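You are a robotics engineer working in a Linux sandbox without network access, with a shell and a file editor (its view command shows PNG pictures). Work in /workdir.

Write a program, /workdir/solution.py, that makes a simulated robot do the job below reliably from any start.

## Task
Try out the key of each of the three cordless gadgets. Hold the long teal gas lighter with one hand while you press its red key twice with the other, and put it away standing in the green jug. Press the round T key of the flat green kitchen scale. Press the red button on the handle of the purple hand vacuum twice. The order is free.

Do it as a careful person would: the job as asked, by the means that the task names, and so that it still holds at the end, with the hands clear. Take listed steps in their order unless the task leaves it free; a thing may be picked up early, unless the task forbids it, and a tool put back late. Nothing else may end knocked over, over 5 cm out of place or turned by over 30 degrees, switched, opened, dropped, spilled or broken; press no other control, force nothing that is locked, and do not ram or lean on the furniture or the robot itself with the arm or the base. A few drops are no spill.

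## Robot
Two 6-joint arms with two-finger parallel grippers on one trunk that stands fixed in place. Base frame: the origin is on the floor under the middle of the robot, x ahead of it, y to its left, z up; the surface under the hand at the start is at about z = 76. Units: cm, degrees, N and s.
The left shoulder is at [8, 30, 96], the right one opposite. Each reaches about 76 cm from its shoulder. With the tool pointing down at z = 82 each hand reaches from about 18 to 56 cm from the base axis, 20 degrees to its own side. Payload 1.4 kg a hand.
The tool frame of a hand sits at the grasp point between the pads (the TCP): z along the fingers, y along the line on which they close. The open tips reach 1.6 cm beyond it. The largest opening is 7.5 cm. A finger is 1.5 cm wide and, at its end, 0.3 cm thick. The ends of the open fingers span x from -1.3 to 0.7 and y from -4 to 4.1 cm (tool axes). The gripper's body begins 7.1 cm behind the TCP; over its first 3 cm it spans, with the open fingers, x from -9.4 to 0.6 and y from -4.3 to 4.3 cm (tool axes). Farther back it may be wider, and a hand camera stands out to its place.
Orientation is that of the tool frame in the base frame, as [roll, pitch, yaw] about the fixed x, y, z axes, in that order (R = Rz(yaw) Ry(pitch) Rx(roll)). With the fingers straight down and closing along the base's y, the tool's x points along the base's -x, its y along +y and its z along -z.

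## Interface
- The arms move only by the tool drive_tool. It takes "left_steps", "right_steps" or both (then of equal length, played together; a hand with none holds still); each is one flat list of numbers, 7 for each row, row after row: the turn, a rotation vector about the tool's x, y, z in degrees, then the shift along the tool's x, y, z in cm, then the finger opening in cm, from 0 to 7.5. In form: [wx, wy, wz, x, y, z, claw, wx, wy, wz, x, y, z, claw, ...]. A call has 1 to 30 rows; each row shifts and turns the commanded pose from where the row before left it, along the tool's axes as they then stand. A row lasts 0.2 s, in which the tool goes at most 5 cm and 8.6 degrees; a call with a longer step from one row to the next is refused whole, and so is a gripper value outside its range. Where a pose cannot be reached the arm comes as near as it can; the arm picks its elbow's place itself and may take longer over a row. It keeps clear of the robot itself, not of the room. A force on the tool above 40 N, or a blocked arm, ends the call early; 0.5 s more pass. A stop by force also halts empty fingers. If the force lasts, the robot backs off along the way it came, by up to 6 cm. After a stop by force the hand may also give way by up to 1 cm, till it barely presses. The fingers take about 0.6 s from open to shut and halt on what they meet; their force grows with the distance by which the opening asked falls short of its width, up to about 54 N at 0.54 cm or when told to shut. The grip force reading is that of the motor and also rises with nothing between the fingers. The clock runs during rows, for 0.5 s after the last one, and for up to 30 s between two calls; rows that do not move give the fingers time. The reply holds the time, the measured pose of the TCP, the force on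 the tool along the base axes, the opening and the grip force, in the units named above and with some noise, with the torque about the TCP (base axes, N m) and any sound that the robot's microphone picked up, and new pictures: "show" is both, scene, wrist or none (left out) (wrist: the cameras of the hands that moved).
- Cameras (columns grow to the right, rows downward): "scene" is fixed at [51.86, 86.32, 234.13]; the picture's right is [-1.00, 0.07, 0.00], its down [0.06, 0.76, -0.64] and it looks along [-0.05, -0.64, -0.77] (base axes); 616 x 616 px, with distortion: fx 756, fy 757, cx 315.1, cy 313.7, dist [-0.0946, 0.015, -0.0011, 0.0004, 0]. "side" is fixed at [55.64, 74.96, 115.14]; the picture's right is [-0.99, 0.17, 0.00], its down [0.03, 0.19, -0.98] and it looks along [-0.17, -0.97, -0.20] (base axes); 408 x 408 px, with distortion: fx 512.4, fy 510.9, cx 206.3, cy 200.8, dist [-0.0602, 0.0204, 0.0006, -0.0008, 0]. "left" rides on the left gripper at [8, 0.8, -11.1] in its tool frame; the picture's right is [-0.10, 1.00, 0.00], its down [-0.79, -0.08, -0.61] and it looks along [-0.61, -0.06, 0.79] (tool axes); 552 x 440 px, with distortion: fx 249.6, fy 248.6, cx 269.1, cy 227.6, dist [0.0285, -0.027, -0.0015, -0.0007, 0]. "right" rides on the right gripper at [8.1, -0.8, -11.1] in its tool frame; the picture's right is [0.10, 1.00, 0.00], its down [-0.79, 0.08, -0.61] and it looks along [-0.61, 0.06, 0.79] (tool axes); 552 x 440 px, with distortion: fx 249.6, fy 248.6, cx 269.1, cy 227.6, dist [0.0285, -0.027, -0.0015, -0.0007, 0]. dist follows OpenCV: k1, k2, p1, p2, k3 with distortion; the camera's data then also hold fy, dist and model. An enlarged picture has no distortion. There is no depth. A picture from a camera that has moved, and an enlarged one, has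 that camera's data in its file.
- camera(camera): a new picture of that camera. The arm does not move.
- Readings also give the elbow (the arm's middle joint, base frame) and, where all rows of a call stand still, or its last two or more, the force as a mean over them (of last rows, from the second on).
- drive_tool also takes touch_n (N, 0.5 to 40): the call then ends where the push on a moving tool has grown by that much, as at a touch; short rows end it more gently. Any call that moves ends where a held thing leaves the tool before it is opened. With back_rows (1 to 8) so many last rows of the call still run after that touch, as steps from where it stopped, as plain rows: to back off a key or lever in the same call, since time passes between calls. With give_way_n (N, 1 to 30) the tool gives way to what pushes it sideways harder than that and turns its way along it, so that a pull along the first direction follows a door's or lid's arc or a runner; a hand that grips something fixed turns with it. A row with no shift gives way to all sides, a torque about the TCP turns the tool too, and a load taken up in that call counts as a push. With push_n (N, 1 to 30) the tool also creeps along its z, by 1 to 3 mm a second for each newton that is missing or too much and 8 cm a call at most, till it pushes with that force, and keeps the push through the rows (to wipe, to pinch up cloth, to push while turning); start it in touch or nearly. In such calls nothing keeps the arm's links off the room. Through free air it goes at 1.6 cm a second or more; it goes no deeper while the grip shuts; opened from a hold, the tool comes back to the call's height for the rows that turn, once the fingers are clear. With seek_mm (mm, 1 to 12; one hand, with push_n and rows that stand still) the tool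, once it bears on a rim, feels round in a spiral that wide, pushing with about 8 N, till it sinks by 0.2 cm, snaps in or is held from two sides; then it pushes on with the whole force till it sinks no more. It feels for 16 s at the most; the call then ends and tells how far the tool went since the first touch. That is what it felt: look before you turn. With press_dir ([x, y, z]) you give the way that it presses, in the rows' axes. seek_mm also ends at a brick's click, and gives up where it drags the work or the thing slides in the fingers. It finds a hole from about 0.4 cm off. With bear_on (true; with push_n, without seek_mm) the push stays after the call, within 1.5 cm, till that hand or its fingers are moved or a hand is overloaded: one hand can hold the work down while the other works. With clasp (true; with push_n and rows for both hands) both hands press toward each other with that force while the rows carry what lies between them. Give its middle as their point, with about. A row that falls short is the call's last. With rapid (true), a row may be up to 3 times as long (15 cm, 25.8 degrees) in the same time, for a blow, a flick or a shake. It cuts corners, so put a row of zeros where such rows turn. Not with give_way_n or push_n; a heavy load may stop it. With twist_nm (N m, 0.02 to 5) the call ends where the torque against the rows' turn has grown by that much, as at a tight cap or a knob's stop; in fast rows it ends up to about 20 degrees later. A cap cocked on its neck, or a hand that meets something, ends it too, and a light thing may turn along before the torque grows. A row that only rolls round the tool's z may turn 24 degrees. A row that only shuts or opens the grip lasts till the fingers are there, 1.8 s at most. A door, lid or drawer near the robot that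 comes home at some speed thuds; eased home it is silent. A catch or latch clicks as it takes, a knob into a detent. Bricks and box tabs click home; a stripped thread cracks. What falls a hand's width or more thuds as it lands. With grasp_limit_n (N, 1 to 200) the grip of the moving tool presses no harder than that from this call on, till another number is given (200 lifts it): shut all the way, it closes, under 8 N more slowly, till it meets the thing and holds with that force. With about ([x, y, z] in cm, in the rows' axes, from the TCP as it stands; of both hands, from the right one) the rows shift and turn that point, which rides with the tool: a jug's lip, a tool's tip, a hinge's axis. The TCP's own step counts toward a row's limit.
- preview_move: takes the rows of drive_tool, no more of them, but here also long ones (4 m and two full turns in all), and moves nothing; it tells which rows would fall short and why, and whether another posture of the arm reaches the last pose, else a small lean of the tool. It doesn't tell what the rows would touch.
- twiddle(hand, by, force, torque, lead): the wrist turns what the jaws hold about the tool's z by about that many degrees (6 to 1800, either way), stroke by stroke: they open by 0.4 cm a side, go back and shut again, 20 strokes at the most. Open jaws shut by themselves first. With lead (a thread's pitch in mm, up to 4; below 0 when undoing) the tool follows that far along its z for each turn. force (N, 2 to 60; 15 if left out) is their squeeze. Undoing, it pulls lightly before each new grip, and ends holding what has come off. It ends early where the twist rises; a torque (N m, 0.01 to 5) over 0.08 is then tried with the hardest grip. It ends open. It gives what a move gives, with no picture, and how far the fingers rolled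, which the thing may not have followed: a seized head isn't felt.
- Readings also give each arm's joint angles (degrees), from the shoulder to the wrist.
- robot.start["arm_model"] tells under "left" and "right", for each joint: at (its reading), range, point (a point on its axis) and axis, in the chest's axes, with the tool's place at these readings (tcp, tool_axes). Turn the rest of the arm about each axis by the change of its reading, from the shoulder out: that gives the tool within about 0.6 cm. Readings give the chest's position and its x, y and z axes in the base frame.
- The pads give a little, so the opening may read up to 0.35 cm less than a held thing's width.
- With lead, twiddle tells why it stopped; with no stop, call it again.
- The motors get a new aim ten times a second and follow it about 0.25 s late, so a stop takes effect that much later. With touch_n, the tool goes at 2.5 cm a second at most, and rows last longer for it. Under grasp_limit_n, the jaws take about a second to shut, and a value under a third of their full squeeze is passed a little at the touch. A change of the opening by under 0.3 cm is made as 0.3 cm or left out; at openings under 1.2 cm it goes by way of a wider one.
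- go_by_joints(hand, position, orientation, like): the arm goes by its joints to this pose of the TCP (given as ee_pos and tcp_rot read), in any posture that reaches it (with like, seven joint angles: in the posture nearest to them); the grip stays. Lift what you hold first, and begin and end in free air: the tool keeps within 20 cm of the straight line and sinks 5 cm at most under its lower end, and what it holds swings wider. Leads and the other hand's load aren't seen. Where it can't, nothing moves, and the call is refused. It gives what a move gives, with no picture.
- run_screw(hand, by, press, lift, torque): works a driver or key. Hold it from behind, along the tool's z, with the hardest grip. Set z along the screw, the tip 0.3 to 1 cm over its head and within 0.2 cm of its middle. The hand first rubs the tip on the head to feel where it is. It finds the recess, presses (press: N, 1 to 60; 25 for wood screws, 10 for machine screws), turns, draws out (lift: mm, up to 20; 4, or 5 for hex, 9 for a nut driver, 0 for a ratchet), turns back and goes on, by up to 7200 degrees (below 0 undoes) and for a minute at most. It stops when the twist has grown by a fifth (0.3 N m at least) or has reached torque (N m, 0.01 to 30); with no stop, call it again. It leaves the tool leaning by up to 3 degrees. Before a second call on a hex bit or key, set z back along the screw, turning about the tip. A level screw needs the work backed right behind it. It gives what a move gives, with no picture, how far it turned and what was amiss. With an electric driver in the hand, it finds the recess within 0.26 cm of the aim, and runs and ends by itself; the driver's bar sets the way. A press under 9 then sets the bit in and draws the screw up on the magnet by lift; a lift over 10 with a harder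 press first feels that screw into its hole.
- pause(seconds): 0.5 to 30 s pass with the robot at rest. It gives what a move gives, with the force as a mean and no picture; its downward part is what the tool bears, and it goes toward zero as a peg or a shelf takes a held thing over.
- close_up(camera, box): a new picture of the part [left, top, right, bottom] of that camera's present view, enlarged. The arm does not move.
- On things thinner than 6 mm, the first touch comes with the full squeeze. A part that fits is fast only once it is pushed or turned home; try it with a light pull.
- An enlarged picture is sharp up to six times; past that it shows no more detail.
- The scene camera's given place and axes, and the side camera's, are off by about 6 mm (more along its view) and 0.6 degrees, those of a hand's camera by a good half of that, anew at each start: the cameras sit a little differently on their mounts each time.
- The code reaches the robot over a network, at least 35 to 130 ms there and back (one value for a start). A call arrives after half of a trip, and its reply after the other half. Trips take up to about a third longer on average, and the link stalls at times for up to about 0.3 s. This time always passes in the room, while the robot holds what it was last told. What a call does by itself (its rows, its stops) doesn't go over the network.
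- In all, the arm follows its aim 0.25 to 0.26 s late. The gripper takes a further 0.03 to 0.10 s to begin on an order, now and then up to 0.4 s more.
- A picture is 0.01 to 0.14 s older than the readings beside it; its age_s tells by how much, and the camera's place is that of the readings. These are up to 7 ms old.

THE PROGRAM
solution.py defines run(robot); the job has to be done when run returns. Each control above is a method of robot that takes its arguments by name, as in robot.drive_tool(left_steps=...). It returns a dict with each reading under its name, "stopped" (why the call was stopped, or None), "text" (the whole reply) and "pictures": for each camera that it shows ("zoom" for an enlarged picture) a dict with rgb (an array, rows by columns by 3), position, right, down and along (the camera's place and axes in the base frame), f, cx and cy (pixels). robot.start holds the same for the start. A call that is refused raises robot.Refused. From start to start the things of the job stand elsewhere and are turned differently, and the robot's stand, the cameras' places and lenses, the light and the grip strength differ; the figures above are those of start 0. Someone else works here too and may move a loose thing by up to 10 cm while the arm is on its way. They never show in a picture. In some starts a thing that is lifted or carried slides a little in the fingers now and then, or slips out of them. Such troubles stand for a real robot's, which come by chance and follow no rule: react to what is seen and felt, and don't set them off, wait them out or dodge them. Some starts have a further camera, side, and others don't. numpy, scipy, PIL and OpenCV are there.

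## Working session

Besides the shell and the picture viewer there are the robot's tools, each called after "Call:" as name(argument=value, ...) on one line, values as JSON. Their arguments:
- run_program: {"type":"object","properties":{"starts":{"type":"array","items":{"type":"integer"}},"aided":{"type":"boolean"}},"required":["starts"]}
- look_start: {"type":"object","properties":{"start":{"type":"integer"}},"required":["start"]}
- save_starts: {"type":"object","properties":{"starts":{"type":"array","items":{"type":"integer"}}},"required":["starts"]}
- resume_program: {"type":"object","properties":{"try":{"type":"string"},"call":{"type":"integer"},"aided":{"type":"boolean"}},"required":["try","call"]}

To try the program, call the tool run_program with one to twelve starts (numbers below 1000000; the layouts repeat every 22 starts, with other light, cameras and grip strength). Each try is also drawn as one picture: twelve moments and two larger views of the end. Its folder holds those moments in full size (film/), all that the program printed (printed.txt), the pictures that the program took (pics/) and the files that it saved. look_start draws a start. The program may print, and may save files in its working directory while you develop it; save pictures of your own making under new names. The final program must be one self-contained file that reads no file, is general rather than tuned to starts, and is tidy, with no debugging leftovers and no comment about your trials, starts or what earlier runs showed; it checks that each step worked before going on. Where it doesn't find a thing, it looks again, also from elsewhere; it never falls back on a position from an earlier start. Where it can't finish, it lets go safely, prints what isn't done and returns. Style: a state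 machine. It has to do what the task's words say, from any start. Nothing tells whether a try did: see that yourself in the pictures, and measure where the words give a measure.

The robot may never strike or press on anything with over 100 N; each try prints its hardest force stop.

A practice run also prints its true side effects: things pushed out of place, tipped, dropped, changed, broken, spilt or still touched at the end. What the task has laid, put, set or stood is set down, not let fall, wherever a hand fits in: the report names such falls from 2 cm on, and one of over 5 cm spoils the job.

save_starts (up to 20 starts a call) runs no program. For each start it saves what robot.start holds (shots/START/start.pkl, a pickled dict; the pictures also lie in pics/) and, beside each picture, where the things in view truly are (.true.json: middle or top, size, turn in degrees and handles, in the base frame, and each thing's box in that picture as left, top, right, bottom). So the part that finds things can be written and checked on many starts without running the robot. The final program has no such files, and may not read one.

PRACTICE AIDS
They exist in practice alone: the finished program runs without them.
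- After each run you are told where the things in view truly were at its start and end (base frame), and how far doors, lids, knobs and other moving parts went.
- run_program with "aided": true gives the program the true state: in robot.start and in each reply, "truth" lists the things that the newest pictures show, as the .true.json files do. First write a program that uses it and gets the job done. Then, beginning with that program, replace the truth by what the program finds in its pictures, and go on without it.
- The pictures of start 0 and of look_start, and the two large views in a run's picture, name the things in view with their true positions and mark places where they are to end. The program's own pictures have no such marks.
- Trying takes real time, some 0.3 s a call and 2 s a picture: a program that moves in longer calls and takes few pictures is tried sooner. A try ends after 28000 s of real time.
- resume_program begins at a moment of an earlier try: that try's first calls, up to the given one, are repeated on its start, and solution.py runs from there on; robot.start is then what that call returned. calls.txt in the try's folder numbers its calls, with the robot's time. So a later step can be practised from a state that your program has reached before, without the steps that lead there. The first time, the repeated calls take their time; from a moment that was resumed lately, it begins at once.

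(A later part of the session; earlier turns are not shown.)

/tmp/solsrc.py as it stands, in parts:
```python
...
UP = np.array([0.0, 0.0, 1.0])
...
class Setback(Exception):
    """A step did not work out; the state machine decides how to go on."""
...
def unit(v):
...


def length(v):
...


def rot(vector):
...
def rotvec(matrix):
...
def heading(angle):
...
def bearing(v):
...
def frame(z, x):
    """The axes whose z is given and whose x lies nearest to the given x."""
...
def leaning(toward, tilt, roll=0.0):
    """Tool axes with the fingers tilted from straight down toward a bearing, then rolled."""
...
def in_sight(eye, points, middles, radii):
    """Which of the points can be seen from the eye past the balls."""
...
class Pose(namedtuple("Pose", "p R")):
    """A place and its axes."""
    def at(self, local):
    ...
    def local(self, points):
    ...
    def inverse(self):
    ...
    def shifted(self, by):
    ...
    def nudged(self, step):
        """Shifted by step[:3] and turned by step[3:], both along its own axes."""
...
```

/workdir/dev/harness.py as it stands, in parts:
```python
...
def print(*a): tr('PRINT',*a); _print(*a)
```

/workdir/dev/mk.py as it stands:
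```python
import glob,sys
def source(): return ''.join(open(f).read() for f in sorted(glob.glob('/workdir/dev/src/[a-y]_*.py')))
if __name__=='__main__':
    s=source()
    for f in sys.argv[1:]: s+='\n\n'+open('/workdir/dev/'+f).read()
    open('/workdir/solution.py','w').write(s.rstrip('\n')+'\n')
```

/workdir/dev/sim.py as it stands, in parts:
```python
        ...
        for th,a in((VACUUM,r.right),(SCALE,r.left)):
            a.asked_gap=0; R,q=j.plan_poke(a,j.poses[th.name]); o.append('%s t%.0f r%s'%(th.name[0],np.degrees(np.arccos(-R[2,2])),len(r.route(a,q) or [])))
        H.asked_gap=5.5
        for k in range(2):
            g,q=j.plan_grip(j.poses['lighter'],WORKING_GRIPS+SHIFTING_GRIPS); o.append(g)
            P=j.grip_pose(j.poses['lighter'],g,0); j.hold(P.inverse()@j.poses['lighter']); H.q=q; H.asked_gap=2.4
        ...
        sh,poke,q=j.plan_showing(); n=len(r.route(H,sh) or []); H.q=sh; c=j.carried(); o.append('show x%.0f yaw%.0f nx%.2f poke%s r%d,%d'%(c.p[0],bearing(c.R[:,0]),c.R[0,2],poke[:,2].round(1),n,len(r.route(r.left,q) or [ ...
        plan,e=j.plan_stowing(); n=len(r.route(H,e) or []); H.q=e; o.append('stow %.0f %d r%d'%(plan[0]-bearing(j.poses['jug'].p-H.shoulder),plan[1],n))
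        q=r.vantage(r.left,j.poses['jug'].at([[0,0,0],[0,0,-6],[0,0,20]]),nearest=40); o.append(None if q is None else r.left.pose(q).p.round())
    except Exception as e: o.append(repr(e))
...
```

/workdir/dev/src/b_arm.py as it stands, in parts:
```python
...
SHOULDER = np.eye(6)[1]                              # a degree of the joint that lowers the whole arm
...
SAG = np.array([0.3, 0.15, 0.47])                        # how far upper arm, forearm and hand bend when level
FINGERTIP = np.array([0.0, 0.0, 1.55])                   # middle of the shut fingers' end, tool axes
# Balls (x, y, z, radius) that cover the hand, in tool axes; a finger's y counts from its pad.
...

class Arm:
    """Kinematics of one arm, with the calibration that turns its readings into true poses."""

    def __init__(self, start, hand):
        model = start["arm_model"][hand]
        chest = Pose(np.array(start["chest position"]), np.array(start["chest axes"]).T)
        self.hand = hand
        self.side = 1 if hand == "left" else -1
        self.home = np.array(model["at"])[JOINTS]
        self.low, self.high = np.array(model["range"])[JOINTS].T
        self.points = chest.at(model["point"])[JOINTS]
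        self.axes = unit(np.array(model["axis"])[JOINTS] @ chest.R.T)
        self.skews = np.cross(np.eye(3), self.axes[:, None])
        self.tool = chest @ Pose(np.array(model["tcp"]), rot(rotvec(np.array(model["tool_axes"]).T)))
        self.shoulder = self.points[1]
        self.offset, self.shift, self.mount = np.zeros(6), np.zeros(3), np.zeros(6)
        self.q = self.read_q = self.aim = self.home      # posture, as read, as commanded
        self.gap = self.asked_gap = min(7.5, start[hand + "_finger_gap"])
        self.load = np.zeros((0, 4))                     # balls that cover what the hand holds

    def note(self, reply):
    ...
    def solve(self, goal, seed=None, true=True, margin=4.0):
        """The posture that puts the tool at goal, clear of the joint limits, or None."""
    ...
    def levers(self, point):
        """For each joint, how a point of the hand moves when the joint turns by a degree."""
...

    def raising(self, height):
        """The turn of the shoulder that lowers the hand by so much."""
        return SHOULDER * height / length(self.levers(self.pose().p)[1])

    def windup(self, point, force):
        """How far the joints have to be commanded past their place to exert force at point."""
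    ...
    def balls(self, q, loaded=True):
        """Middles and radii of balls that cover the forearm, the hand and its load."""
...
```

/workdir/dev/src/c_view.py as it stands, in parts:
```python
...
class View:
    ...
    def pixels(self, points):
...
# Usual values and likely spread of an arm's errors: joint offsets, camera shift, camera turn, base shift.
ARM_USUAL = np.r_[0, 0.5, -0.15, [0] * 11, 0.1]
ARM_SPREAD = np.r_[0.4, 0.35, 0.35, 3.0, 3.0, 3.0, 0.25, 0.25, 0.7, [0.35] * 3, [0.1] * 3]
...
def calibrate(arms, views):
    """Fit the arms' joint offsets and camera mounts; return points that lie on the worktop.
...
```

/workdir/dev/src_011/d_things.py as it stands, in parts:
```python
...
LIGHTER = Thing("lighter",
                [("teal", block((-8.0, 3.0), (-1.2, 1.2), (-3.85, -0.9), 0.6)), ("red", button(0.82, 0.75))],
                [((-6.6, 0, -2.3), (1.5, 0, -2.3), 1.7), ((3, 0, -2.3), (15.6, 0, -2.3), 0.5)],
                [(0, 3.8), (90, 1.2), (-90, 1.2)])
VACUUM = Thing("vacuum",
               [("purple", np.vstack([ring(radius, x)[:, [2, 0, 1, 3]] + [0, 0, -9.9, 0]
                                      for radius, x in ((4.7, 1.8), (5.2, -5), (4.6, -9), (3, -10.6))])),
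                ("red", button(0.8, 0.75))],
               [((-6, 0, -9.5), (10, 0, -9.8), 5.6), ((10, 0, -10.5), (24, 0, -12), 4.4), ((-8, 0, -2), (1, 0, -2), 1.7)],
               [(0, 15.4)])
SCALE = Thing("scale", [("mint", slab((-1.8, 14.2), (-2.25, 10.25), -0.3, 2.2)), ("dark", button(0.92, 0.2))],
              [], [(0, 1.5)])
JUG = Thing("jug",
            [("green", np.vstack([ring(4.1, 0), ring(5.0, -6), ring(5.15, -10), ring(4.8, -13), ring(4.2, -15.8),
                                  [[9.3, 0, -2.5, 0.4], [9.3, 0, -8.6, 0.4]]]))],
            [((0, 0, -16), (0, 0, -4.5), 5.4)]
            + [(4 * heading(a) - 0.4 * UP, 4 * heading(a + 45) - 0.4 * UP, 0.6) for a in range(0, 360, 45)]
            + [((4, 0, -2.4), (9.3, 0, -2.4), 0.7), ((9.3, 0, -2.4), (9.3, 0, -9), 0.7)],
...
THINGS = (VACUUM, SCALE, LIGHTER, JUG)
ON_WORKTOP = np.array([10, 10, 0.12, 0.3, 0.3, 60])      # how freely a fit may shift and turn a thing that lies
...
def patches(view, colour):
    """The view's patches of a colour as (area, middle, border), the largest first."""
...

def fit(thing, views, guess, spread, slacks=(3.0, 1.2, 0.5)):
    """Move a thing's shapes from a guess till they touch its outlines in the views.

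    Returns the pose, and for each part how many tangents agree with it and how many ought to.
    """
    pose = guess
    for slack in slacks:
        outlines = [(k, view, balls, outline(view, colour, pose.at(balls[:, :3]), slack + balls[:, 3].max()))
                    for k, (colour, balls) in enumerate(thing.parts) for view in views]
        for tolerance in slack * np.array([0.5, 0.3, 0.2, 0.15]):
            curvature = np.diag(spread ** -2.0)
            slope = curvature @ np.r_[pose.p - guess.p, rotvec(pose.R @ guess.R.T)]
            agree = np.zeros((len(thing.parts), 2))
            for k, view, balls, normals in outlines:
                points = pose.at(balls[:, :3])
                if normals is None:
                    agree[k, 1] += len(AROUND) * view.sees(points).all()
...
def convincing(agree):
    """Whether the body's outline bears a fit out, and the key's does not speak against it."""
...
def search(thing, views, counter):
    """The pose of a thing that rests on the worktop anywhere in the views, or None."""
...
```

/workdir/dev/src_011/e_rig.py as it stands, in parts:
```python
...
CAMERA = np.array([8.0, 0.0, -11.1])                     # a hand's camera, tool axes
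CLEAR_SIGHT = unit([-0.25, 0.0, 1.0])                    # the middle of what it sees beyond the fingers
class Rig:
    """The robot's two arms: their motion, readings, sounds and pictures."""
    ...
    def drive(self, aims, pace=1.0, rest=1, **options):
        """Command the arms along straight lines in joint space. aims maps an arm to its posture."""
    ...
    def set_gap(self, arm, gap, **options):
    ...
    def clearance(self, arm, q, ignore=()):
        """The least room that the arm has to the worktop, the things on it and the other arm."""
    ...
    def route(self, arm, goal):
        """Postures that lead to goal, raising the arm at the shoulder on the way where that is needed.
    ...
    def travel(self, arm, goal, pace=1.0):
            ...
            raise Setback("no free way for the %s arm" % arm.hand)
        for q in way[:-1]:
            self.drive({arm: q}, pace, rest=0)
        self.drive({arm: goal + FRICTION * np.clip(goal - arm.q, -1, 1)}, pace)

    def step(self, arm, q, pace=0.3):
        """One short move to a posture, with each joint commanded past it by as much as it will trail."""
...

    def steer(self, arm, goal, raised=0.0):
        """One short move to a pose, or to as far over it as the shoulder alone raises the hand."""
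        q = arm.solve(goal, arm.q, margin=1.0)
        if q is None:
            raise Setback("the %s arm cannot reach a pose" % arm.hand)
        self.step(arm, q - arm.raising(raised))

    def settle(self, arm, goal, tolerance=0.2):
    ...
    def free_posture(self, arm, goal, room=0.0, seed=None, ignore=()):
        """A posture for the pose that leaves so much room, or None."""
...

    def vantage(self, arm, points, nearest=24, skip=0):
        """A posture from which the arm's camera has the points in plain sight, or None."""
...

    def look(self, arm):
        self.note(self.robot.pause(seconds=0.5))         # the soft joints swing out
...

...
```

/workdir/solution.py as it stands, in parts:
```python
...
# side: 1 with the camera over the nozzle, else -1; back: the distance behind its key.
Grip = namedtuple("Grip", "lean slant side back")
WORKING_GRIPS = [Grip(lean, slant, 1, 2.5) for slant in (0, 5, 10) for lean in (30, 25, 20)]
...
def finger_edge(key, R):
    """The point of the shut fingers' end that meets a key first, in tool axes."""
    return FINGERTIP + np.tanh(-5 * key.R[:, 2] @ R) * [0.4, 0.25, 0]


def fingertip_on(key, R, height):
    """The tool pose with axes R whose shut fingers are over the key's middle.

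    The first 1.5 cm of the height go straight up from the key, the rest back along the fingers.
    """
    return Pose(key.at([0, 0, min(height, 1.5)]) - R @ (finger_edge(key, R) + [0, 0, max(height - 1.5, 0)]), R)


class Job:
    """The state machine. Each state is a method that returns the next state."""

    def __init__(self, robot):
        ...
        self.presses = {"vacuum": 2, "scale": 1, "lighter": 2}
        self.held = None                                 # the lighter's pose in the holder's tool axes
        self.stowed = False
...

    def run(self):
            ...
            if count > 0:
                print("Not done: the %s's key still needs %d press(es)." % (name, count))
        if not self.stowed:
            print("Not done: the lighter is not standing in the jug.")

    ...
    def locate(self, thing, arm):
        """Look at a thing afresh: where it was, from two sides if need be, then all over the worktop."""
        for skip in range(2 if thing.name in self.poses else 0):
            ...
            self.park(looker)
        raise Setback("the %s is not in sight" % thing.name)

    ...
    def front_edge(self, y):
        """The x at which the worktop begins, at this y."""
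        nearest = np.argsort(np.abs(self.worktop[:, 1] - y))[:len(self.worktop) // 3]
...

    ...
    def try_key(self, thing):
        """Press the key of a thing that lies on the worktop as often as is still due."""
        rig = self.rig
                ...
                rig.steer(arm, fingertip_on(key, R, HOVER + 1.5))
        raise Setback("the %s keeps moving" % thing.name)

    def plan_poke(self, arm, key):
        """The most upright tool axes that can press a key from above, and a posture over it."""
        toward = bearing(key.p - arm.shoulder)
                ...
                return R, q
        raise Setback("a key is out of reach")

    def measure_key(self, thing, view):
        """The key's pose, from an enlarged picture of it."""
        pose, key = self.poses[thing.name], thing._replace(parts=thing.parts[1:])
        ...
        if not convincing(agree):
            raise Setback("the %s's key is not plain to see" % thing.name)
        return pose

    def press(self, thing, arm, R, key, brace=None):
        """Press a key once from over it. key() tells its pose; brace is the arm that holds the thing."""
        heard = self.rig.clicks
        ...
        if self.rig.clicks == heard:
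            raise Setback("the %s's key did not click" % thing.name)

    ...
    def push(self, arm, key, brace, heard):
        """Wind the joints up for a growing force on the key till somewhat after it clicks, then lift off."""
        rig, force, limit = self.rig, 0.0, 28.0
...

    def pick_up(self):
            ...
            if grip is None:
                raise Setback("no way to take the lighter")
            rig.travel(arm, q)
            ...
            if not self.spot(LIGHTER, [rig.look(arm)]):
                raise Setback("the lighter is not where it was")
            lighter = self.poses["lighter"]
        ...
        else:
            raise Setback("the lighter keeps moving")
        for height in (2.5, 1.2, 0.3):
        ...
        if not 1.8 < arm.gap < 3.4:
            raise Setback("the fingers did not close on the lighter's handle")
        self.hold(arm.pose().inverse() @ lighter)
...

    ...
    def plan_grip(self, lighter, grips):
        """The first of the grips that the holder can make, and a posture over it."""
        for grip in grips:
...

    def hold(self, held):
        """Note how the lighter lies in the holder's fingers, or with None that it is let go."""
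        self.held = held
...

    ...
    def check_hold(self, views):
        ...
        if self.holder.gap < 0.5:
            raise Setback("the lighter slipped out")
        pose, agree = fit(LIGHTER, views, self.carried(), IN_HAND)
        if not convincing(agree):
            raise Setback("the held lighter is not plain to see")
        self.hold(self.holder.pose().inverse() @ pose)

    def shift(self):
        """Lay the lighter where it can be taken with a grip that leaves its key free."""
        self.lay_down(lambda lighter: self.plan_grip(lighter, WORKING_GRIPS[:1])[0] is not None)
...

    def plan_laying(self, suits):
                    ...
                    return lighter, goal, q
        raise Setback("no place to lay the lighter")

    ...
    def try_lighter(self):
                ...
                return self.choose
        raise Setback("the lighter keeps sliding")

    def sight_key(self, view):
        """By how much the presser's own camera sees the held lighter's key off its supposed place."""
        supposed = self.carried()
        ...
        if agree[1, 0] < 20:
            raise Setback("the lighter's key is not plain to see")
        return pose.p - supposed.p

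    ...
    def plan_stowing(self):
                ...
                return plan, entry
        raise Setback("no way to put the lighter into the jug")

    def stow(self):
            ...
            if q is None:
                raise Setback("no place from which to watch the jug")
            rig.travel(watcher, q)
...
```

```bash
cd /workdir/dev; python3 - <<'E'
def sub(f,a,b,n=1):
    s=open('src/'+f).read(); assert a in s,(f,a); open('src/'+f,'w').write(s.replace(a,b,n))
sub('c_view.py',"np.r_[0, 0.5, -0.15, [0] * 11, 0.1]","np.r_[0, 0.5, -0.15, [0] * 12]")
# arm
sub('b_arm.py','''        self.points = chest.at''','''        self.low[2] = STRAIGHTEST
        self.points = chest.at''')
sub('b_arm.py','''FINGERTIP = np''','''STRAIGHTEST = 31.0                                       # with a straighter elbow the force readings run wild
FINGERTIP = np''')
sub('b_arm.py','''    def raising(self, height):
        """The turn of the shoulder that lowers the hand by so much."""
        return SHOULDER * height / length(self.levers(self.pose().p)[1])
''','''    def turn_for(self, point, shift):
        """The turn of shoulder and wrist that shifts a point of the hand. The elbow would make it bob."""
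        turn, used = np.zeros(6), [1, 3, 4]
        turn[used] = np.linalg.solve(self.levers(point)[used].T, shift)
        return turn
''')
sub('b_arm.py','''        self.load = np.zeros((0, 4))                     # balls that cover what the hand holds
''','''        self.load = NO_LOAD                              # balls that cover what the hand holds
        self.trail = []                                  # postures passed since it last travelled in free air
''')
sub('b_arm.py','''

class Arm:''','''NO_LOAD = np.zeros((0, 4))


class Arm:''')
# things
sub('d_things.py','''              [], [(0, 1.5)])''','''              [((0.5, y, -3.3), (12, y, -3.3), 3.0) for y in (0, 4, 8)],
              [(0, 1.5)])''')
sub('d_things.py','''def fit(thing, views, guess, spread, slacks=(3.0, 1.2, 0.5)):
    """Move a thing's shapes from a guess till they touch its outlines in the views.

    Returns the pose, and for each part how many tangents agree with it and how many ought to.
    """
    pose = guess
''','''def fit(thing, views, guess, spread, slacks=(3.0, 1.2, 0.5), axes=np.eye(3)):
    """Move a thing's shapes from a guess till they touch its outlines in the views.

    spread tells how freely it may shift along and turn about the axes.
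    Returns the pose, and for each part how many tangents agree with it and how many ought to.
    """
    pose, freedom = guess, np.kron(np.eye(2), axes) / spread
''')
sub('d_things.py',"curvature = np.diag(spread ** -2.0)","curvature = freedom @ freedom.T")
# rig
sub('e_rig.py','''        for q in way[:-1]:
''','''        arm.trail = []
        for q in way[:-1]:
''')
sub('e_rig.py','''    def steer(self, arm, goal, raised=0.0):
        """One short move to a pose, or to as far over it as the shoulder alone raises the hand."""
''','''    def steer(self, arm, goal):
        """One short move to a pose."""
''')
sub('e_rig.py','''        self.step(arm, q - arm.raising(raised))
''','''        arm.trail.append(arm.q)
        self.step(arm, q)

    def retreat(self, arm):
        """Go back the way the arm came till it is clear of everything."""
        while arm.trail and self.clearance(arm, arm.q) < 0.5:
            self.step(arm, arm.trail.pop())
''')
s=open('src/e_rig.py').read()
a=s.index('    def vantage('); b=s.index('    def look(')
s=s[:a]+'''    def vantage(self, arm, points, skip=0):
        """A posture from which the arm's camera has the points in plain sight, or None."""
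        target, other = points.mean(0), self.other(arm)
        toward, found = bearing(target - arm.shoulder), []
        for distance, tilt, turn, roll in itertools.product(
                range(24, 80, 6), (25, 40, 55, 70), (0, 30, -30), (0, 80 * arm.side, -80 * arm.side)):
            R = leaning(toward + turn, tilt, roll)
            eye = target - distance * R @ CLEAR_SIGHT
            goal, rays = Pose(eye - R @ CAMERA, R), unit((points - eye) @ R)
            if goal.p[2] < self.counter + 20 or (np.abs(rays - CLEAR_SIGHT)[:, :2] > [0.28, 0.6]).any():
                continue
            if any(length(eye - e) < 12 for e in found) or not in_sight(eye, points, *other.balls(other.q, False)).all():
                continue
            q = self.free_posture(arm, goal, 2.0)
            if q is not None and q[2] > 48 and self.route(arm, q):
                found.append(eye)
                if len(found) > skip:
                    return q
        return None

'''+s[b:]
open('src/e_rig.py','w').write(s)
E
cat > src/f_job.py <<'E'
# ---------------------------------------------------------------- the job

# Fingertip places and (bearing, tilt, roll) from which the hands look over the worktop.
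SURVEY = {"left": [(38, 22, 102, -20, 10, 0), (40, 12, 110, -40, 25, 0), (44, 10, 104, -25, 25, 75),
                   (44, 8, 100, -75, 32, -20), (43, 10, 101, 5, 28, 25), (46, 4, 100, -30, 20, 0)],
          "right": [(40, -30, 102, 0, 10, 0), (41, -42, 108, -22, 22, 0), (46, -32, 105, 0, 25, 80),
                    (46, -28, 101, 60, 32, 30), (46, -32, 102, -60, 28, -10), (46, -26, 103, 10, 20, -50)]}
RAISE = np.array([0, -20, -5, 15, 0, 0])                 # takes a hand up from where it starts
# Ways to take the lighter. lean: of the fingers toward its nozzle; slant: of the fingers away from the robot;
# side: 1 with the camera over the nozzle, else -1; back: the distance behind its key.
Grip = namedtuple("Grip", "lean slant side back")
WORKING_GRIPS = [Grip(lean, slant, 1, 2.5) for slant in (0, 5, 10) for lean in (30, 25, 20)]
SHIFTING_GRIPS = [Grip(lean, slant, side, back) for slant in (0, 10, 20, 30) for back in (2.5, -1.5)
                  for lean in (10, 0, -10, -20, -30, 20, 30) for side in (1, -1)]
NOZZLE_TIP = np.array([16.0, 0.0, -2.3])                 # in the lighter's axes
LIGHTER_BALLS = np.array([[x, 0, -2.3, 1.7] for x in (-6.5, -4, -1, 1.5)]
                         + [[x, 0, -2.3, 0.6] for x in (5, 8, 11, 13.5, 15.5)])
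IN_HAND = np.array([0.6, 0.3, 0.6, 4, 8, 4])             # how freely a fit may shift and turn it, tool axes
JUG_DEPTH = 15.2                                         # from the jug's mouth to just over its bottom
HOVER = 3.5                                              # from where a hand takes its last look at a key


def body_points(thing, pose):
    return pose.at(np.vstack([balls[:, :3] for _, balls in thing.parts]))


def finger_edge(key, R):
    """The point of the shut fingers' end that meets a key first, in tool axes."""
    return FINGERTIP + np.tanh(-5 * key.R[:, 2] @ R) * [0.4, 0.25, 0]


def fingertip_on(key, R, height):
    """The tool pose with axes R whose shut fingers are over the key's middle.

    The first 1.5 cm of the height go straight up from the key, the rest back along the fingers.
    """
    return Pose(key.at([0, 0, min(height, 1.5)]) - R @ (finger_edge(key, R) + [0, 0, max(height - 1.5, 0)]), R)


class Job:
    """The state machine. Each state is a method that returns the next state."""

    def __init__(self, robot):
        self.rig = Rig(robot)
        self.holder, self.presser = self.rig.right, self.rig.left
        self.worktop = None                              # points seen on the worktop
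        self.poses = {}                                  # where the things lie, by name
        self.presses = {"vacuum": 2, "scale": 1, "lighter": 2}
        self.held = None                                 # the lighter's pose in the holder's tool axes
        self.stowed = False
        self.setbacks = []

    def run(self):
        state = self.survey
        while state:
            try:
                state = state()
            except (Setback, self.rig.robot.Refused) as trouble:
                print("%s: %s" % (state.__name__, trouble))
                self.setbacks.append(state)
                state = None if state == self.finish else self.recover if len(self.setbacks) < 16 else self.finish
        for name, count in self.presses.items():
            if count > 0:
                print("Not done: the %s's key still needs %d press(es)." % (name, count))
        if not self.stowed:
            print("Not done: the lighter is not standing in the jug.")

    # ---- states

    def survey(self):
        """Look over the worktop with both hands, calibrate the arms and find the things."""
        rig, views = self.rig, []
        if not self.setbacks:
            rig.drive({arm: arm.home + RAISE for arm in rig.arms})
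        for places in zip(*[SURVEY[arm.hand] for arm in rig.arms]):
            rig.drive({arm: arm.solve(self.survey_pose(place), true=False) for arm, place in zip(rig.arms, places)})
            views += [rig.look(arm) for arm in rig.arms]
        self.worktop = calibrate(rig.arms, views)
        rig.counter = np.median(self.worktop[:, 2])
        for thing in THINGS:
            self.spot(thing, views)
        return self.choose

    def choose(self):
        """Go on with the first step that is still due and has not failed too often."""
        if self.worktop is None:
            return self.survey if self.setbacks.count(self.survey) < 3 else None
        for thing in THINGS:
            if thing.name not in self.poses and self.setbacks.count(self.choose) < 2:
                self.locate(thing)
        steps = [(self.presses["vacuum"] > 0 and self.held is None, self.try_vacuum),
                 (self.presses["scale"] > 0 and self.held is None, self.try_scale),
                 (not self.stowed and self.held is None, self.pick_up),
                 (self.presses["lighter"] > 0 and self.held is not None, self.try_lighter),
                 (self.held is not None, self.stow)]
        return next((state for due, state in steps if due and self.setbacks.count(state) < 5), self.finish)

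    def try_vacuum(self):
        self.try_key(VACUUM)
        return self.choose

    def try_scale(self):
        self.try_key(SCALE)
        return self.choose

    def pick_up(self):
        """Take the lighter off the worktop by its handle."""
        rig, arm = self.rig, self.holder
        self.park(self.presser)
        rig.set_gap(arm, 7.5)
        self.locate(JUG)
        self.locate(LIGHTER)
        rig.set_gap(arm, 5.5)
        for _ in range(4):
            seen = self.poses["lighter"]
            grip, q = self.plan_grip(seen, WORKING_GRIPS + SHIFTING_GRIPS)
            if grip is None:
                raise Setback("no way to take the lighter")
            rig.travel(arm, q)
            rig.steer(arm, self.grip_pose(seen, grip, 4.0))
            if not self.spot(LIGHTER, [rig.look(arm)]):
                raise Setback("the lighter is not where it was")
            lighter = self.poses["lighter"]
            if length(lighter.at([-4, 0, 0]) - seen.at([-4, 0, 0])) + length(lighter.p - seen.p) < 1.5:
                break
        else:
            raise Setback("the lighter keeps moving")
        for height in (2.5, 1.2, 0.3):
            rig.steer(arm, self.grip_pose(lighter, grip, height))
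        rig.settle(arm, self.grip_pose(lighter, grip, 0))
        rig.set_gap(arm, 3.6)
        rig.set_gap(arm, 0.0)
        if not 1.8 < arm.gap < 3.4:
            raise Setback("the fingers did not close on the lighter's handle")
        self.hold(arm.pose().inverse() @ lighter)
        for height in (2.0, 4.0):
            rig.steer(arm, self.grip_pose(lighter, grip, height))
        self.check_hold()
        return self.choose if grip in WORKING_GRIPS else self.shift

    def shift(self):
        """Lay the lighter where it can be taken with a grip that leaves its key free."""
        self.lay_down(lambda lighter: self.plan_grip(lighter, WORKING_GRIPS[:1])[0] is not None)
        return self.choose

    def try_lighter(self):
        """Hold the lighter out low over the worktop and press its key with the other hand."""
        rig, holder, presser = self.rig, self.holder, self.presser
        rig.set_gap(presser, 0.0)
        shown, poke, q = self.plan_showing()
        if q is None:
            return self.shift
        if np.abs(shown - holder.q).max() > 5:
            self.park(presser)
            rig.travel(holder, shown, 0.5)
        self.check_hold()
        rig.travel(presser, q)
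        for _ in range(5):
            before = self.carried()
            rig.steer(presser, fingertip_on(before, before.R @ poke, HOVER))
            view = rig.look(presser)
            self.check_hold(view)
            if length(self.carried().p - before.p) < 1.0:
                aim = self.sight_key(view)
                self.press(LIGHTER, presser, self.carried().R @ poke, lambda: self.carried().shifted(aim), holder)
                rig.steer(presser, fingertip_on(self.carried(), self.carried().R @ poke, HOVER + 2))
            if self.presses["lighter"] <= 0:
                return self.choose
        raise Setback("the lighter keeps sliding")

    def stow(self):
        """Lower the lighter into the jug, nozzle first, while the other hand's camera watches."""
        rig, holder, watcher = self.rig, self.holder, self.presser
        self.park(watcher)
        plan, entry = self.plan_stowing()
        rig.travel(holder, entry, 0.5)
        q = rig.vantage(watcher, self.poses["jug"].at([[0, 0, -8], [0, 0, 0], [0, 0, 20]]))
        if q is None:
            raise Setback("no place from which to watch the jug")
        rig.travel(watcher, q)
        for depths in ((-3,), (-1, 2, 5, 8, 10.5), (12.5, 14.3, JUG_DEPTH)):
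            self.watch_stowing()
            for depth in depths:
                rig.steer(holder, self.stowing_pose(plan, depth))
        tool = holder.pose()
        self.hold(None)
        for gap in (holder.gap + 0.6, holder.gap + 1.6, holder.gap + 2.8, 7.5):
            rig.set_gap(holder, gap)
        for back in (4, 8):
            rig.steer(holder, tool.nudged([0, 0, -back, 0, 0, 0]))
        return self.verify

    def verify(self):
        """See whether the lighter's handle stands out of the jug."""
        rig, jug = self.rig, self.poses["jug"]
        rig.obstacles["lighter"] = [(jug.at([0, 0, 2]), jug.at([0, 0, 5]), 5.5)]
        for arm in rig.arms:
            view = self.look_at(arm, jug.at([[0, 0, -4], [0, 0, 10]]))
            if view is not None and handle_in_jug(view, jug):
                self.stowed = True
                return self.choose
        del rig.obstacles["lighter"]
        print("verify: the lighter is not in the jug")
        return self.choose

    def recover(self):
        """Let go of what is not held properly, bring the hands clear and see whether the lighter fell."""
        rig, holder = self.rig, self.holder
        rig.note(rig.robot.pause(seconds=1.0))
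        fallen = self.carried() if self.held is not None and holder.gap < 1.0 else None
        if fallen is not None:
            self.hold(None)
        if self.held is None and holder.gap > 1.0:
            rig.set_gap(holder, max(holder.asked_gap, 5.5))
        for arm in rig.arms:
            rig.retreat(arm)
        if fallen is None:
            return self.choose
        self.poses["lighter"] = Pose(np.r_[fallen.p[:2], rig.counter + 3.8], rot(UP * bearing(fallen.R[:, 0])))
        return self.verify if length((fallen.at(NOZZLE_TIP) - self.poses["jug"].p)[:2]) < 8 else self.choose

    def finish(self):
        """Lay the lighter down if it is still held, and take the hands away."""
        if self.held is not None:
            self.lay_down(lambda lighter: True)
        for arm in self.rig.arms:
            self.park(arm)

    # ---- knowing where things are

    def remember(self, thing, pose):
        self.poses[thing.name] = pose
        self.rig.obstacles[thing.name] = [(pose.at(a), pose.at(b), radius) for a, b, radius in thing.bulk]

    def rest_height(self, thing, pose):
        return self.rig.counter + thing.rests[0 if pose.R[2, 2] > 0.7 else 1][1]

    def find(self, thing, views):
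        """The pose of a lying thing in the views, near its known place or else anywhere, or None."""
        if thing.name in self.poses:
            pose = self.poses[thing.name]
            pose = pose._replace(p=np.r_[pose.p[:2], self.rest_height(thing, pose)])
            pose, agree = fit(thing, views, pose, ON_WORKTOP * [1, 1, 1, 1, 1, 0.1])
            if convincing(agree):
                return pose
        return search(thing, views, self.rig.counter)

    def spot(self, thing, views):
        """Note where the views show a thing; tell whether they do."""
        pose = self.find(thing, views)
        if pose is not None:
            self.remember(thing, pose)
        return pose is not None

    def look_at(self, arm, points, skip=0):
        """A view of the points by the arm's camera, or None."""
        q = self.rig.vantage(arm, points, skip)
        if q is None:
            return None
        self.rig.travel(arm, q)
        return self.rig.look(arm)

    def locate(self, thing):
        """Look at a thing afresh: where it was, from two sides if need be, then all over the worktop."""
        rig, last = self.rig, self.poses.get(thing.name)
        lookers = [arm for arm in (rig.arms if thing is SCALE else rig.arms[::-1]) if not len(arm.load)]
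        for skip in (0, 1) if last else ():
            view = self.look_at(lookers[0], body_points(thing, last), skip)
            if view is not None and self.spot(thing, [view]):
                return
        for arm in lookers:
            views = []
            for place in SURVEY[arm.hand]:
                q = rig.free_posture(arm, self.survey_pose(place), 1.0)
                if q is not None and rig.route(arm, q):
                    rig.travel(arm, q)
                    views.append(rig.look(arm))
                    if self.spot(thing, views[-2:]):
                        return
            self.park(arm)
        raise Setback("the %s is not in sight" % thing.name)

    def survey_pose(self, place):
        return Pose(np.array(place[:3], float) + UP * (self.rig.left.tool.p[2] - 88.5), leaning(*place[3:]))

    def park(self, arm):
        q = np.r_[0, arm.home[1:4], 90, 0] + RAISE
        if np.abs(q - arm.q).max() > 3:
            self.rig.travel(arm, q)

    def front_edge(self, y):
        """The x at which the worktop begins, at this y."""
        nearest = np.argsort(np.abs(self.worktop[:, 1] - y))[:len(self.worktop) // 3]
        return np.percentile(self.worktop[nearest, 0], 2)

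    # ---- pressing keys

    def try_key(self, thing):
        """Press the key of a thing that lies on the worktop as often as is still due."""
        rig = self.rig
        if thing.name not in self.poses:
            self.locate(thing)
        arm = min(rig.arms, key=lambda a: length(a.shoulder - self.poses[thing.name].p) - 6 * a.side)
        self.park(rig.other(arm))
        rig.set_gap(arm, 0.0)
        planned = None
        for _ in range(6):
            key = self.poses[thing.name]
            if planned is None or length(key.p - planned.p) > 1.5:
                planned, (R, q) = key, self.plan_poke(arm, key)
                rig.travel(arm, q)
            rig.steer(arm, fingertip_on(key, R, HOVER))
            view = rig.look(arm)
            if not self.spot(thing, [view]):
                rig.retreat(arm)
                self.locate(thing)
                planned = None
            elif length(self.poses[thing.name].p - planned.p) <= 1.5:
                key = self.measure_key(thing, view)
                self.press(thing, arm, R, lambda: key)
                rig.steer(arm, fingertip_on(key, R, HOVER + 2))
                if self.presses[thing.name] <= 0:
                    return
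        raise Setback("the %s keeps moving" % thing.name)

    def plan_poke(self, arm, key):
        """The most upright tool axes that can press a key from above, and a posture over it."""
        rig, toward = self.rig, bearing(key.p - arm.shoulder)
        for tilt, turn, roll in itertools.product(range(15, 66, 5), (0, 15, -15), (90 * arm.side, -90 * arm.side)):
            R = leaning(toward + turn, tilt, roll)
            q = rig.free_posture(arm, fingertip_on(key, R, HOVER + 3), 1.0)
            low = None if q is None else rig.free_posture(arm, fingertip_on(key, R, 0), -1.4, q)
            if low is not None and min(q[2], low[2]) > 75 - 0.7 * tilt:
                return R, q
        raise Setback("a key is out of reach")

    def measure_key(self, thing, view):
        """The key's pose, from an enlarged picture of it."""
        pose, key = self.poses[thing.name], thing._replace(parts=thing.parts[1:])
        pose = pose._replace(p=np.r_[pose.p[:2], self.rest_height(thing, pose)])
        zoom = self.rig.zoom(view, body_points(key, pose), 30)
        pose, agree = fit(key, [zoom], pose, np.array([1, 1, 0.1, 0.1, 0.1, 0.1]), (1.0, 0.4))
        if not convincing(agree):
            raise Setback("the %s's key is not plain to see" % thing.name)
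        return pose

    def sight_key(self, view):
        """By how much the presser's own camera sees the held lighter's key off its supposed place."""
        supposed = self.carried()
        zoom = self.rig.zoom(view, supposed.at([[3, 0, -2], [-2, 0, -1]]), 25)
        pose, agree = fit(LIGHTER, [view, zoom], supposed, np.array([0.4, 0.4, 0.4, 2, 2, 2]), (2.0, 1.0, 0.5))
        if agree[1, 0] < 20:
            raise Setback("the lighter's key is not plain to see")
        return pose.p - supposed.p

    def press(self, thing, arm, R, key, brace=None):
        """Press a key once from over it. key() tells its pose; brace is the arm that holds the thing."""
        heard = self.rig.clicks
        try:
            self.touch(arm, R, key, heard)
            self.push(arm, key, brace, heard)
        finally:
            self.presses[thing.name] -= self.rig.clicks - heard
        if self.rig.clicks == heard:
            raise Setback("the %s's key did not click" % thing.name)

    def touch(self, arm, R, key, heard):
        """Set the fingertip on a key in ever shorter steps."""
        rig = self.rig
        rig.steer(arm, fingertip_on(key(), R, 1.5))
        for _ in range(7):
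            tip = arm.pose().at(finger_edge(key(), R))
            height = key().local(tip)[2]
            if height < 0.15 or rig.clicks > heard:
                return
            goal = key().at([0, 0, np.clip(height - 0.4, 0, height / 2)])
            rig.step(arm, arm.q + arm.turn_for(tip, goal - tip), 0.15)

    def push(self, arm, key, brace, heard):
        """Wind the joints up for a growing force on the key till somewhat after it clicks, then lift off."""
        rig, force, limit = self.rig, 0.0, 28.0
        slack = {a: a.aim for a in (arm, brace) if a}
        while force < limit:
            off = key().local(arm.pose().at(finger_edge(key(), arm.pose().R)))
            if off[2] < -1.8 or length(off[:2]) > 1.0:
                break
            if rig.clicks > heard:
                limit = min(limit, 1.3 * force + 2.5)
            force += 1.5 + 0.1 * force
            load = force * key().R[:, 2]
            rig.drive({a: slack[a] + a.windup(key().p, -load if a is arm else load) for a in slack}, 0.15)
        rig.drive(slack, 0.3, rest=0)
        rig.step(arm, arm.q + arm.turn_for(key().p, 2.2 * key().R[:, 2]))

    # ---- handling the lighter

    def hold(self, held):
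        """Note how the lighter lies in the holder's fingers, or with None that it is let go."""
        self.held = held
        self.holder.load = NO_LOAD if held is None else np.c_[held.at(LIGHTER_BALLS[:, :3]), LIGHTER_BALLS[:, 3]]
        self.rig.obstacles.pop("lighter", None)

    def carried(self):
        return self.holder.pose() @ self.held

    def check_hold(self, side_view=None):
        """See how the lighter lies in the fingers now. A view from the side tells best how it has pivoted."""
        view, tool = self.rig.look(self.holder), self.holder.pose()
        if self.holder.gap < 1.0:
            raise Setback("the lighter slipped out")
        for pivot in (0, 20, -20, 40, -40):
            pose, agree = fit(LIGHTER, [view], tool.nudged([0, 0, 0, 0, pivot, 0]) @ self.held, IN_HAND, axes=tool.R)
            if convincing(agree):
                break
        else:
            raise Setback("the held lighter is not plain to see")
        if side_view is not None:
            seen, agree = fit(LIGHTER, [side_view], pose, IN_HAND * [2, 2, 2, 0.3, 1, 0.3], axes=tool.R)
            if convincing(agree):
                pose = fit(LIGHTER, [view], Pose(pose.p, seen.R), IN_HAND * [1, 1, 1, 1, 0.1, 1], axes=tool.R)[0]
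        self.hold(tool.inverse() @ pose)

    def grip_pose(self, lighter, grip, height):
        along = heading(bearing(lighter.R[:, 0]))
        slant = np.copysign(grip.slant, np.cross(lighter.p - self.holder.shoulder, along)[2])
        axes = frame(rot(-slant * along) @ UP, along)
        R = axes @ frame(rot([0, -grip.lean, 0]) @ -UP, np.array([grip.side, 0.0, 0.0]))
        middle = np.r_[lighter.at([-grip.back, 0, -2.3])[:2], self.rig.counter + 1.5]
        return Pose(middle + (0.65 + grip.slant / 35) * axes[:, 2] + height * UP, R)

    def plan_grip(self, lighter, grips):
        """The first of the grips that the holder can make, and a posture over it."""
        for grip in grips:
            q = self.rig.free_posture(self.holder, self.grip_pose(lighter, grip, 0), 0.0, ignore=["lighter"])
            if q is not None:
                q = self.rig.free_posture(self.holder, self.grip_pose(lighter, grip, 6), 0.0, q)
            if q is not None:
                return grip, q
        return None, None

    def plan_laying(self, suits):
        """A place on the worktop that suits, the tool pose that lays the lighter there, and a posture over it."""
        rig, arm, now, places = self.rig, self.holder, self.carried(), []
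        roll, height = min(LIGHTER.rests, key=lambda rest: (self.held.R @ rot([-rest[0], 0, 0]))[2, 2])
        for y, inward, yaw in itertools.product(range(-42, -5, 3), (4, 6, 8), (85, 70, 100, -85, -70, -100)):
            place = np.array([self.front_edge(y) + inward, y, rig.counter + height])
            lighter = Pose(place, rot([0, 0, yaw]) @ rot([roll, 0, 0]))
            if lighter.at(NOZZLE_TIP)[0] > self.front_edge(y):
                places.append((length(lighter.p - now.p) + 0.15 * length(rotvec(lighter.R @ now.R.T)), lighter))
        for _, lighter in sorted(places, key=lambda p: p[0]):
            goal = lighter @ self.held.inverse()
            q = rig.free_posture(arm, goal.shifted(0.8 * UP), 0.0)
            q = None if q is None else rig.free_posture(arm, goal.shifted(4 * UP), 1.0, q)
            if q is not None and rig.route(arm, q):
                load, arm.load = arm.load, NO_LOAD
                good, arm.load = suits(lighter.shifted([1.0, 0, 0])) and suits(lighter.shifted([0, -1.5, 0])), load
                if good:
                    return lighter, goal, q
        raise Setback("no place to lay the lighter")

    def lay_down(self, suits):
        rig, arm = self.rig, self.holder
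        self.park(self.presser)
        lighter, goal, q = self.plan_laying(suits)
        rig.travel(arm, q, 0.5)
        self.check_hold()
        goal = goal.shifted(lighter.at([-2.5, 0, 0]) - (goal @ self.held).at([-2.5, 0, 0]))
        for height in (2.0, 0.8, 0.0):
            rig.steer(arm, goal.shifted(height * UP))
        self.hold(None)
        rig.set_gap(arm, 5.5)
        self.remember(LIGHTER, lighter)
        rig.steer(arm, goal.shifted(4 * UP))

    def plan_showing(self):
        """The holder's posture for the press, the presser's tool axes in the lighter's, and the presser's posture."""
        rig, holder, presser = self.rig, self.holder, self.presser
        y, now = holder.shoulder[1] / 2, holder.q
        try:
            for rolls, room in itertools.product(((10, 20, 35), (60, -30, -45, 80)), (2.0, 1.0)):
                for roll, yaw, inward in itertools.product(rolls, (90, 70, 110, 45), (7, 5, 3)):
                    R = rot([0, 0, yaw]) @ rot([-roll, 0, 0])
                    lighter = Pose(np.array([self.front_edge(y) + inward, y, rig.counter + 8.5]), R)
                    holder.q = rig.free_posture(holder, lighter @ self.held.inverse(), 1.0, ignore=["arm"])
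                    if holder.q is None or holder.q[2] < 45:
                        continue
                    for lean, around, side in itertools.product((50, 45, 55, 60), (0, 25, -25), (1, -1)):
                        poke = rot([0, 0, around]) @ frame(rot([0, lean, 0]) @ -UP, np.array([0.0, side, 0.0]))
                        q = rig.free_posture(presser, fingertip_on(lighter, R @ poke, HOVER + 2), 0.3)
                        low = None if q is None else presser.solve(fingertip_on(lighter, R @ poke, 0), q, margin=8)
                        if low is not None and self.hand_room(low) >= room:
                            return holder.q, poke, q
        finally:
            holder.q = now
        return None, None, None

    def hand_room(self, q):
        """The room between the holder, its load aside, and the presser at posture q."""
        (a, ra), (b, rb) = self.presser.balls(q), self.holder.balls(self.holder.q, False)
        return (length(a[:, None] - b) - ra[:, None] - rb).min()

    def stowing_pose(self, plan, depth):
        """The tool pose that has the nozzle's tip so deep in the jug, through the middle of its mouth."""
        toward, lean = plan
        lean = min(np.radians(lean), np.arctan2(2.2, max(depth, 1e-3)))
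        down = heading(toward) * np.sin(lean) - UP * np.cos(lean)
        fingers = self.held.R[2] * [0, 1, 1]
        R = frame(down, heading(toward)) @ frame([1, 0, 0], fingers).T
        return Pose(self.poses["jug"].p + down * depth / np.cos(lean) - R @ NOZZLE_TIP, R) @ self.held.inverse()

    def plan_stowing(self):
        """The bearing and lean with which the lighter can enter the jug, and a posture over it."""
        rig, arm = self.rig, self.holder
        toward = bearing(self.poses["jug"].p - arm.shoulder)
        for lean, turn in itertools.product((8, 16, 24, 32, 40, 0), (0, 15, -15, 30, -30, 45, -45)):
            plan, load = (toward + turn, lean), arm.load
            entry = q = rig.free_posture(arm, self.stowing_pose(plan, -4), 0.5, ignore=["arm"])
            arm.load = NO_LOAD
            for depth in (0, 5, 10, JUG_DEPTH):
                q = None if q is None else rig.free_posture(arm, self.stowing_pose(plan, depth), -1.0, q, ["arm"])
            arm.load = load
            if q is not None:
                return plan, entry
        raise Setback("no way to put the lighter into the jug")

    def watch_stowing(self):
        """Check that the jug is still where it was, and see how the lighter lies in the fingers."""
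        rig, jug = self.rig, self.poses["jug"]
        view = rig.look(self.presser)
        seen = self.find(JUG, [rig.zoom(view, body_points(JUG, jug), 20)]) or self.find(JUG, [view])
        if seen is None:
            rig.retreat(self.holder)
            self.locate(JUG)
            raise Setback("the jug was out of sight")
        if length(seen.p - jug.p) > 1.8:
            self.remember(JUG, seen)
            raise Setback("the jug is not where it was")
        self.check_hold(rig.zoom(view, body_points(LIGHTER, self.carried()), 20))


def run(robot):
    Job(robot).run()
E
cat >> src/d_things.py <<'E'
E
python3 - <<'E'
s=open('/workdir/dev/src/d_things.py').read().rstrip('\n')+'''


def handle_in_jug(view, jug):
    """Whether the view shows the lighter's teal handle just over the jug's mouth."""
    spot = jug.at([0, 0, 4])
    scale = view.f / length(spot - view.camera.p)
    return any(area > 5 * scale ** 2 and length(middle - view.pixels(spot)) < 7 * scale
               for area, middle, _ in patches(view, "teal"))


'''
open('/workdir/dev/src/d_things.py','w').write(s)
s=open('/workdir/dev/sim.py').read()
s=s.replace("q=r.vantage(r.left,j.poses['jug'].at([[0,0,0],[0,0,-6],[0,0,20]]),nearest=40)","q=r.vantage(r.left,j.poses['jug'].at([[0,0,-8],[0,0,0],[0,0,20]]))")
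s=s.replace("o.append('%s t%.0f r%s'%(th.name[0],np.degrees(np.arccos(-R[2,2])),len(r.route(a,q) or [])))","o.append('%s t%.0f e%.0f r%s'%(th.name[0],np.degrees(np.arccos(-R[2,2])),q[2],len(r.route(a,q) or [])))")
s=s.replace("o.append(g)","o.append(tuple(g))")
s=s.replace("'stow %.0f %d r%d'%(plan[0]-bearing(j.poses['jug'].p-H.shoulder),plan[1],n)","'stow %.0f %d e%.0f r%d'%(plan[0]-bearing(j.poses['jug'].p-H.shoulder),plan[1],e[2],n)")
open('/workdir/dev/sim.py','w').write(s)
E
python3 sim.py
```

```text
[[True, True, True, True, True, True], [True, True, True, True, True, True]]
0 v t35 e63 r1 s t15 e83 r1 (20, 10, 1, 2.5) show x52 yaw90 nx-0.17 poke[-0.8  0.  -0.6] r1,1 stow 0 8 e82 r2 [ 47. -23. 108.] 1s
1 v t25 e59 r1 s t15 e87 r1 (25, 5, 1, 2.5) show x47 yaw90 nx-0.17 poke[-0.8  0.  -0.6] r1,1 stow 0 8 e94 r2 [ 41. -25. 108.] 0s
2 v t25 e58 r1 s t15 e95 r1 (30, 20, -1, 2.5) lay[ 46. -24.]85 (30, 0, 1, 2.5) show x47 yaw90 nx-0.17 poke[-0.8  0.  -0.6] r1,1 stow 0 8 e98 r2 [ 39. -32. 104.] 0s
3 v t35 e65 r1 s t15 e76 r1 (30, 0, 1, 2.5) show x52 yaw90 nx-0.17 poke[-0.7 -0.3 -0.6] r3,1 stow 0 8 e93 r2 [ 41. -26. 106.] 1s
4 v t25 e60 r1 s t15 e103 r1 (10, 0, 1, 2.5) lay[ 47. -18.]85 (30, 0, 1, 2.5) show x47 yaw90 nx-0.17 poke[-0.8  0.  -0.6] r1,1 stow 0 8 e94 r2 [ 43. -26. 104.] 1s
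5 v t35 e65 r1 s t15 e74 r1 (30, 0, 1, 2.5) show x52 yaw90 nx-0.17 poke[-0.7 -0.3 -0.6] r3,1 stow 0 8 e94 r2 [ 40. -28. 106.] 1s
6 v t35 e64 r1 s t15 e79 r1 (10, 0, -1, 2.5) lay[ 51. -27.]100 (30, 0, 1, 2.5) show x52 yaw90 nx-0.17 poke[-0.7 -0.3 -0.6] r1,1 stow 0 8 e62 r2 [ 47. -25. 108.] 1s
7 v t35 e63 r1 s t15 e87 r1 (25, 0, 1, 2.5) show x52 yaw90 nx-0.17 poke[-0.7 -0.3 -0.6] r1,1 stow 0 8 e82 r2 [ 45. -24. 108.] 1s
8 v t35 e62 r1 s t15 e89 r1 (20, 0, 1, 2.5) show x52 yaw90 nx-0.17 poke[-0.7 -0.3 -0.6] r1,1 stow 0 8 e88 r2 [ 50. -24. 104.] 0s
9 v t35 e63 r1 s t15 e87 r1 (0, 0, 1, 2.5) lay[ 49. -21.]-85 (30, 0, 1, 2.5) show x52 yaw90 nx-0.17 poke[-0.7 -0.3 -0.6] r3,1 stow 0 8 e78 r2 [ 44. -23. 108.] 1s
10 v t35 e62 r1 s t15 e90 r1 (25, 5, 1, 2.5) show x52 yaw90 nx-0.17 poke[-0.7 -0.3 -0.6] r3,1 stow 0 8 e99 r2 [ 41. -25. 106.] 1s
11 v t35 e63 r1 s t15 e84 r1 (10, 0, 1, 2.5) lay[ 51. -21.]85 (30, 0, 1, 2.5) show x52 yaw90 nx-0.17 poke[-0.7 -0.3 -0.6] r1,1 stow 0 8 e86 r2 [ 44. -24. 106.] 1s
12 v t35 e61 r1 s t15 e91 r1 (30, 0, 1, 2.5) show x52 yaw90 nx-0.17 poke[-0.7 -0.3 -0.6] r3,1 stow 0 8 e96 r2 [ 41. -31. 104.] 0s
13 v t35 e64 r1 s t15 e81 r1 (25, 0, 1, 2.5) show x52 yaw90 nx-0.17 poke[-0.7 -0.3 -0.6] r1,1 stow 0 8 e98 r2 [ 42. -25. 106.] 0s
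14 v t35 e63 r1 s t15 e83 r1 (-20, 0, 1, -1.5) lay[ 51. -24.]-85 (30, 0, 1, 2.5) show x52 yaw90 nx-0.17 poke[-0.7 -0.3 -0.6] r3,1 stow 0 8 e98 r2 [ 40. -31. 104.] 1s
15 v t35 e64 r1 s t15 e73 r1 (20, 5, 1, 2.5) show x52 yaw90 nx-0.17 poke[-0.8  0.  -0.6] r1,1 stow 0 8 e98 r2 [ 44. -28. 106.] 0s
16 v t25 e58 r1 s t15 e91 r1 (0, 10, -1, -1.5) lay[ 46. -21.]85 (30, 0, 1, 2.5) show x47 yaw90 nx-0.17 poke[-0.8  0.  -0.6] r1,1 stow 0 8 e93 r2 [ 40. -28. 106.] 1s
17 v t25 e61 r1 s t15 e102 r1 (30, 0, 1, 2.5) show x47 yaw90 nx-0.17 poke[-0.8  0.  -0.6] r1,1 stow 0 8 e78 r3 [ 46. -26. 106.] 0s
18 v t35 e63 r1 s t15 e85 r1 (-20, 0, 1, 2.5) lay[ 51. -24.]100 (30, 0, 1, 2.5) show x52 yaw90 nx-0.17 poke[-0.7 -0.3 -0.6] r1,1 stow 0 8 e97 r2 [ 39. -28. 106.] 1s
19 v t25 e62 r1 s t15 e98 r1 (30, 0, 1, 2.5) show x47 yaw90 nx-0.17 poke[-0.8  0.  -0.6] r1,1 stow 0 8 e84 r2 [ 44. -26. 106.] 0s
20 v t40 e56 r1 s t15 e68 r1 (10, 0, -1, 2.5) lay[ 52. -21.]70 (30, 0, 1, 2.5) show x57 yaw90 nx-0.17 poke[-0.7 -0.3 -0.6] r1,1 stow 0 8 e53 r2 [ 50. -19. 108.] 1s
21 v t35 e63 r1 s t15 e86 r1 (25, 0, 1, 2.5) show x52 yaw90 nx-0.17 poke[-0.7 -0.3 -0.6] r1,1 stow 0 8 e85 r2 [ 43. -26. 108.] 0s
```

```bash
cd /workdir/dev; python3 mk.py harness.py; cat > brief.py <<'E'
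import sys,glob,re
for d in sorted(sum([glob.glob('/workdir/runs/'+a+'*') for a in sys.argv[1:]],[])):
    print('##',d.split('/')[-1]); o=[]
    L=open(d+'/trace.txt').read().split('\n')
    for k,l in enumerate(L):
        if '== ' in l: o.append(l.split('== ')[1].replace(' t=','@'))
        elif 'PRINT' in l or 'Error' in l: o.append('\n  '+l[:170]+'\n')
        elif '  ! ' in l and 'heard: click' not in l: o.append('\n  '+l[:200]+'\n')
        elif 'heard: click' in l: o.append('*')
    print(*o)
E
```

```text
(no output)
```

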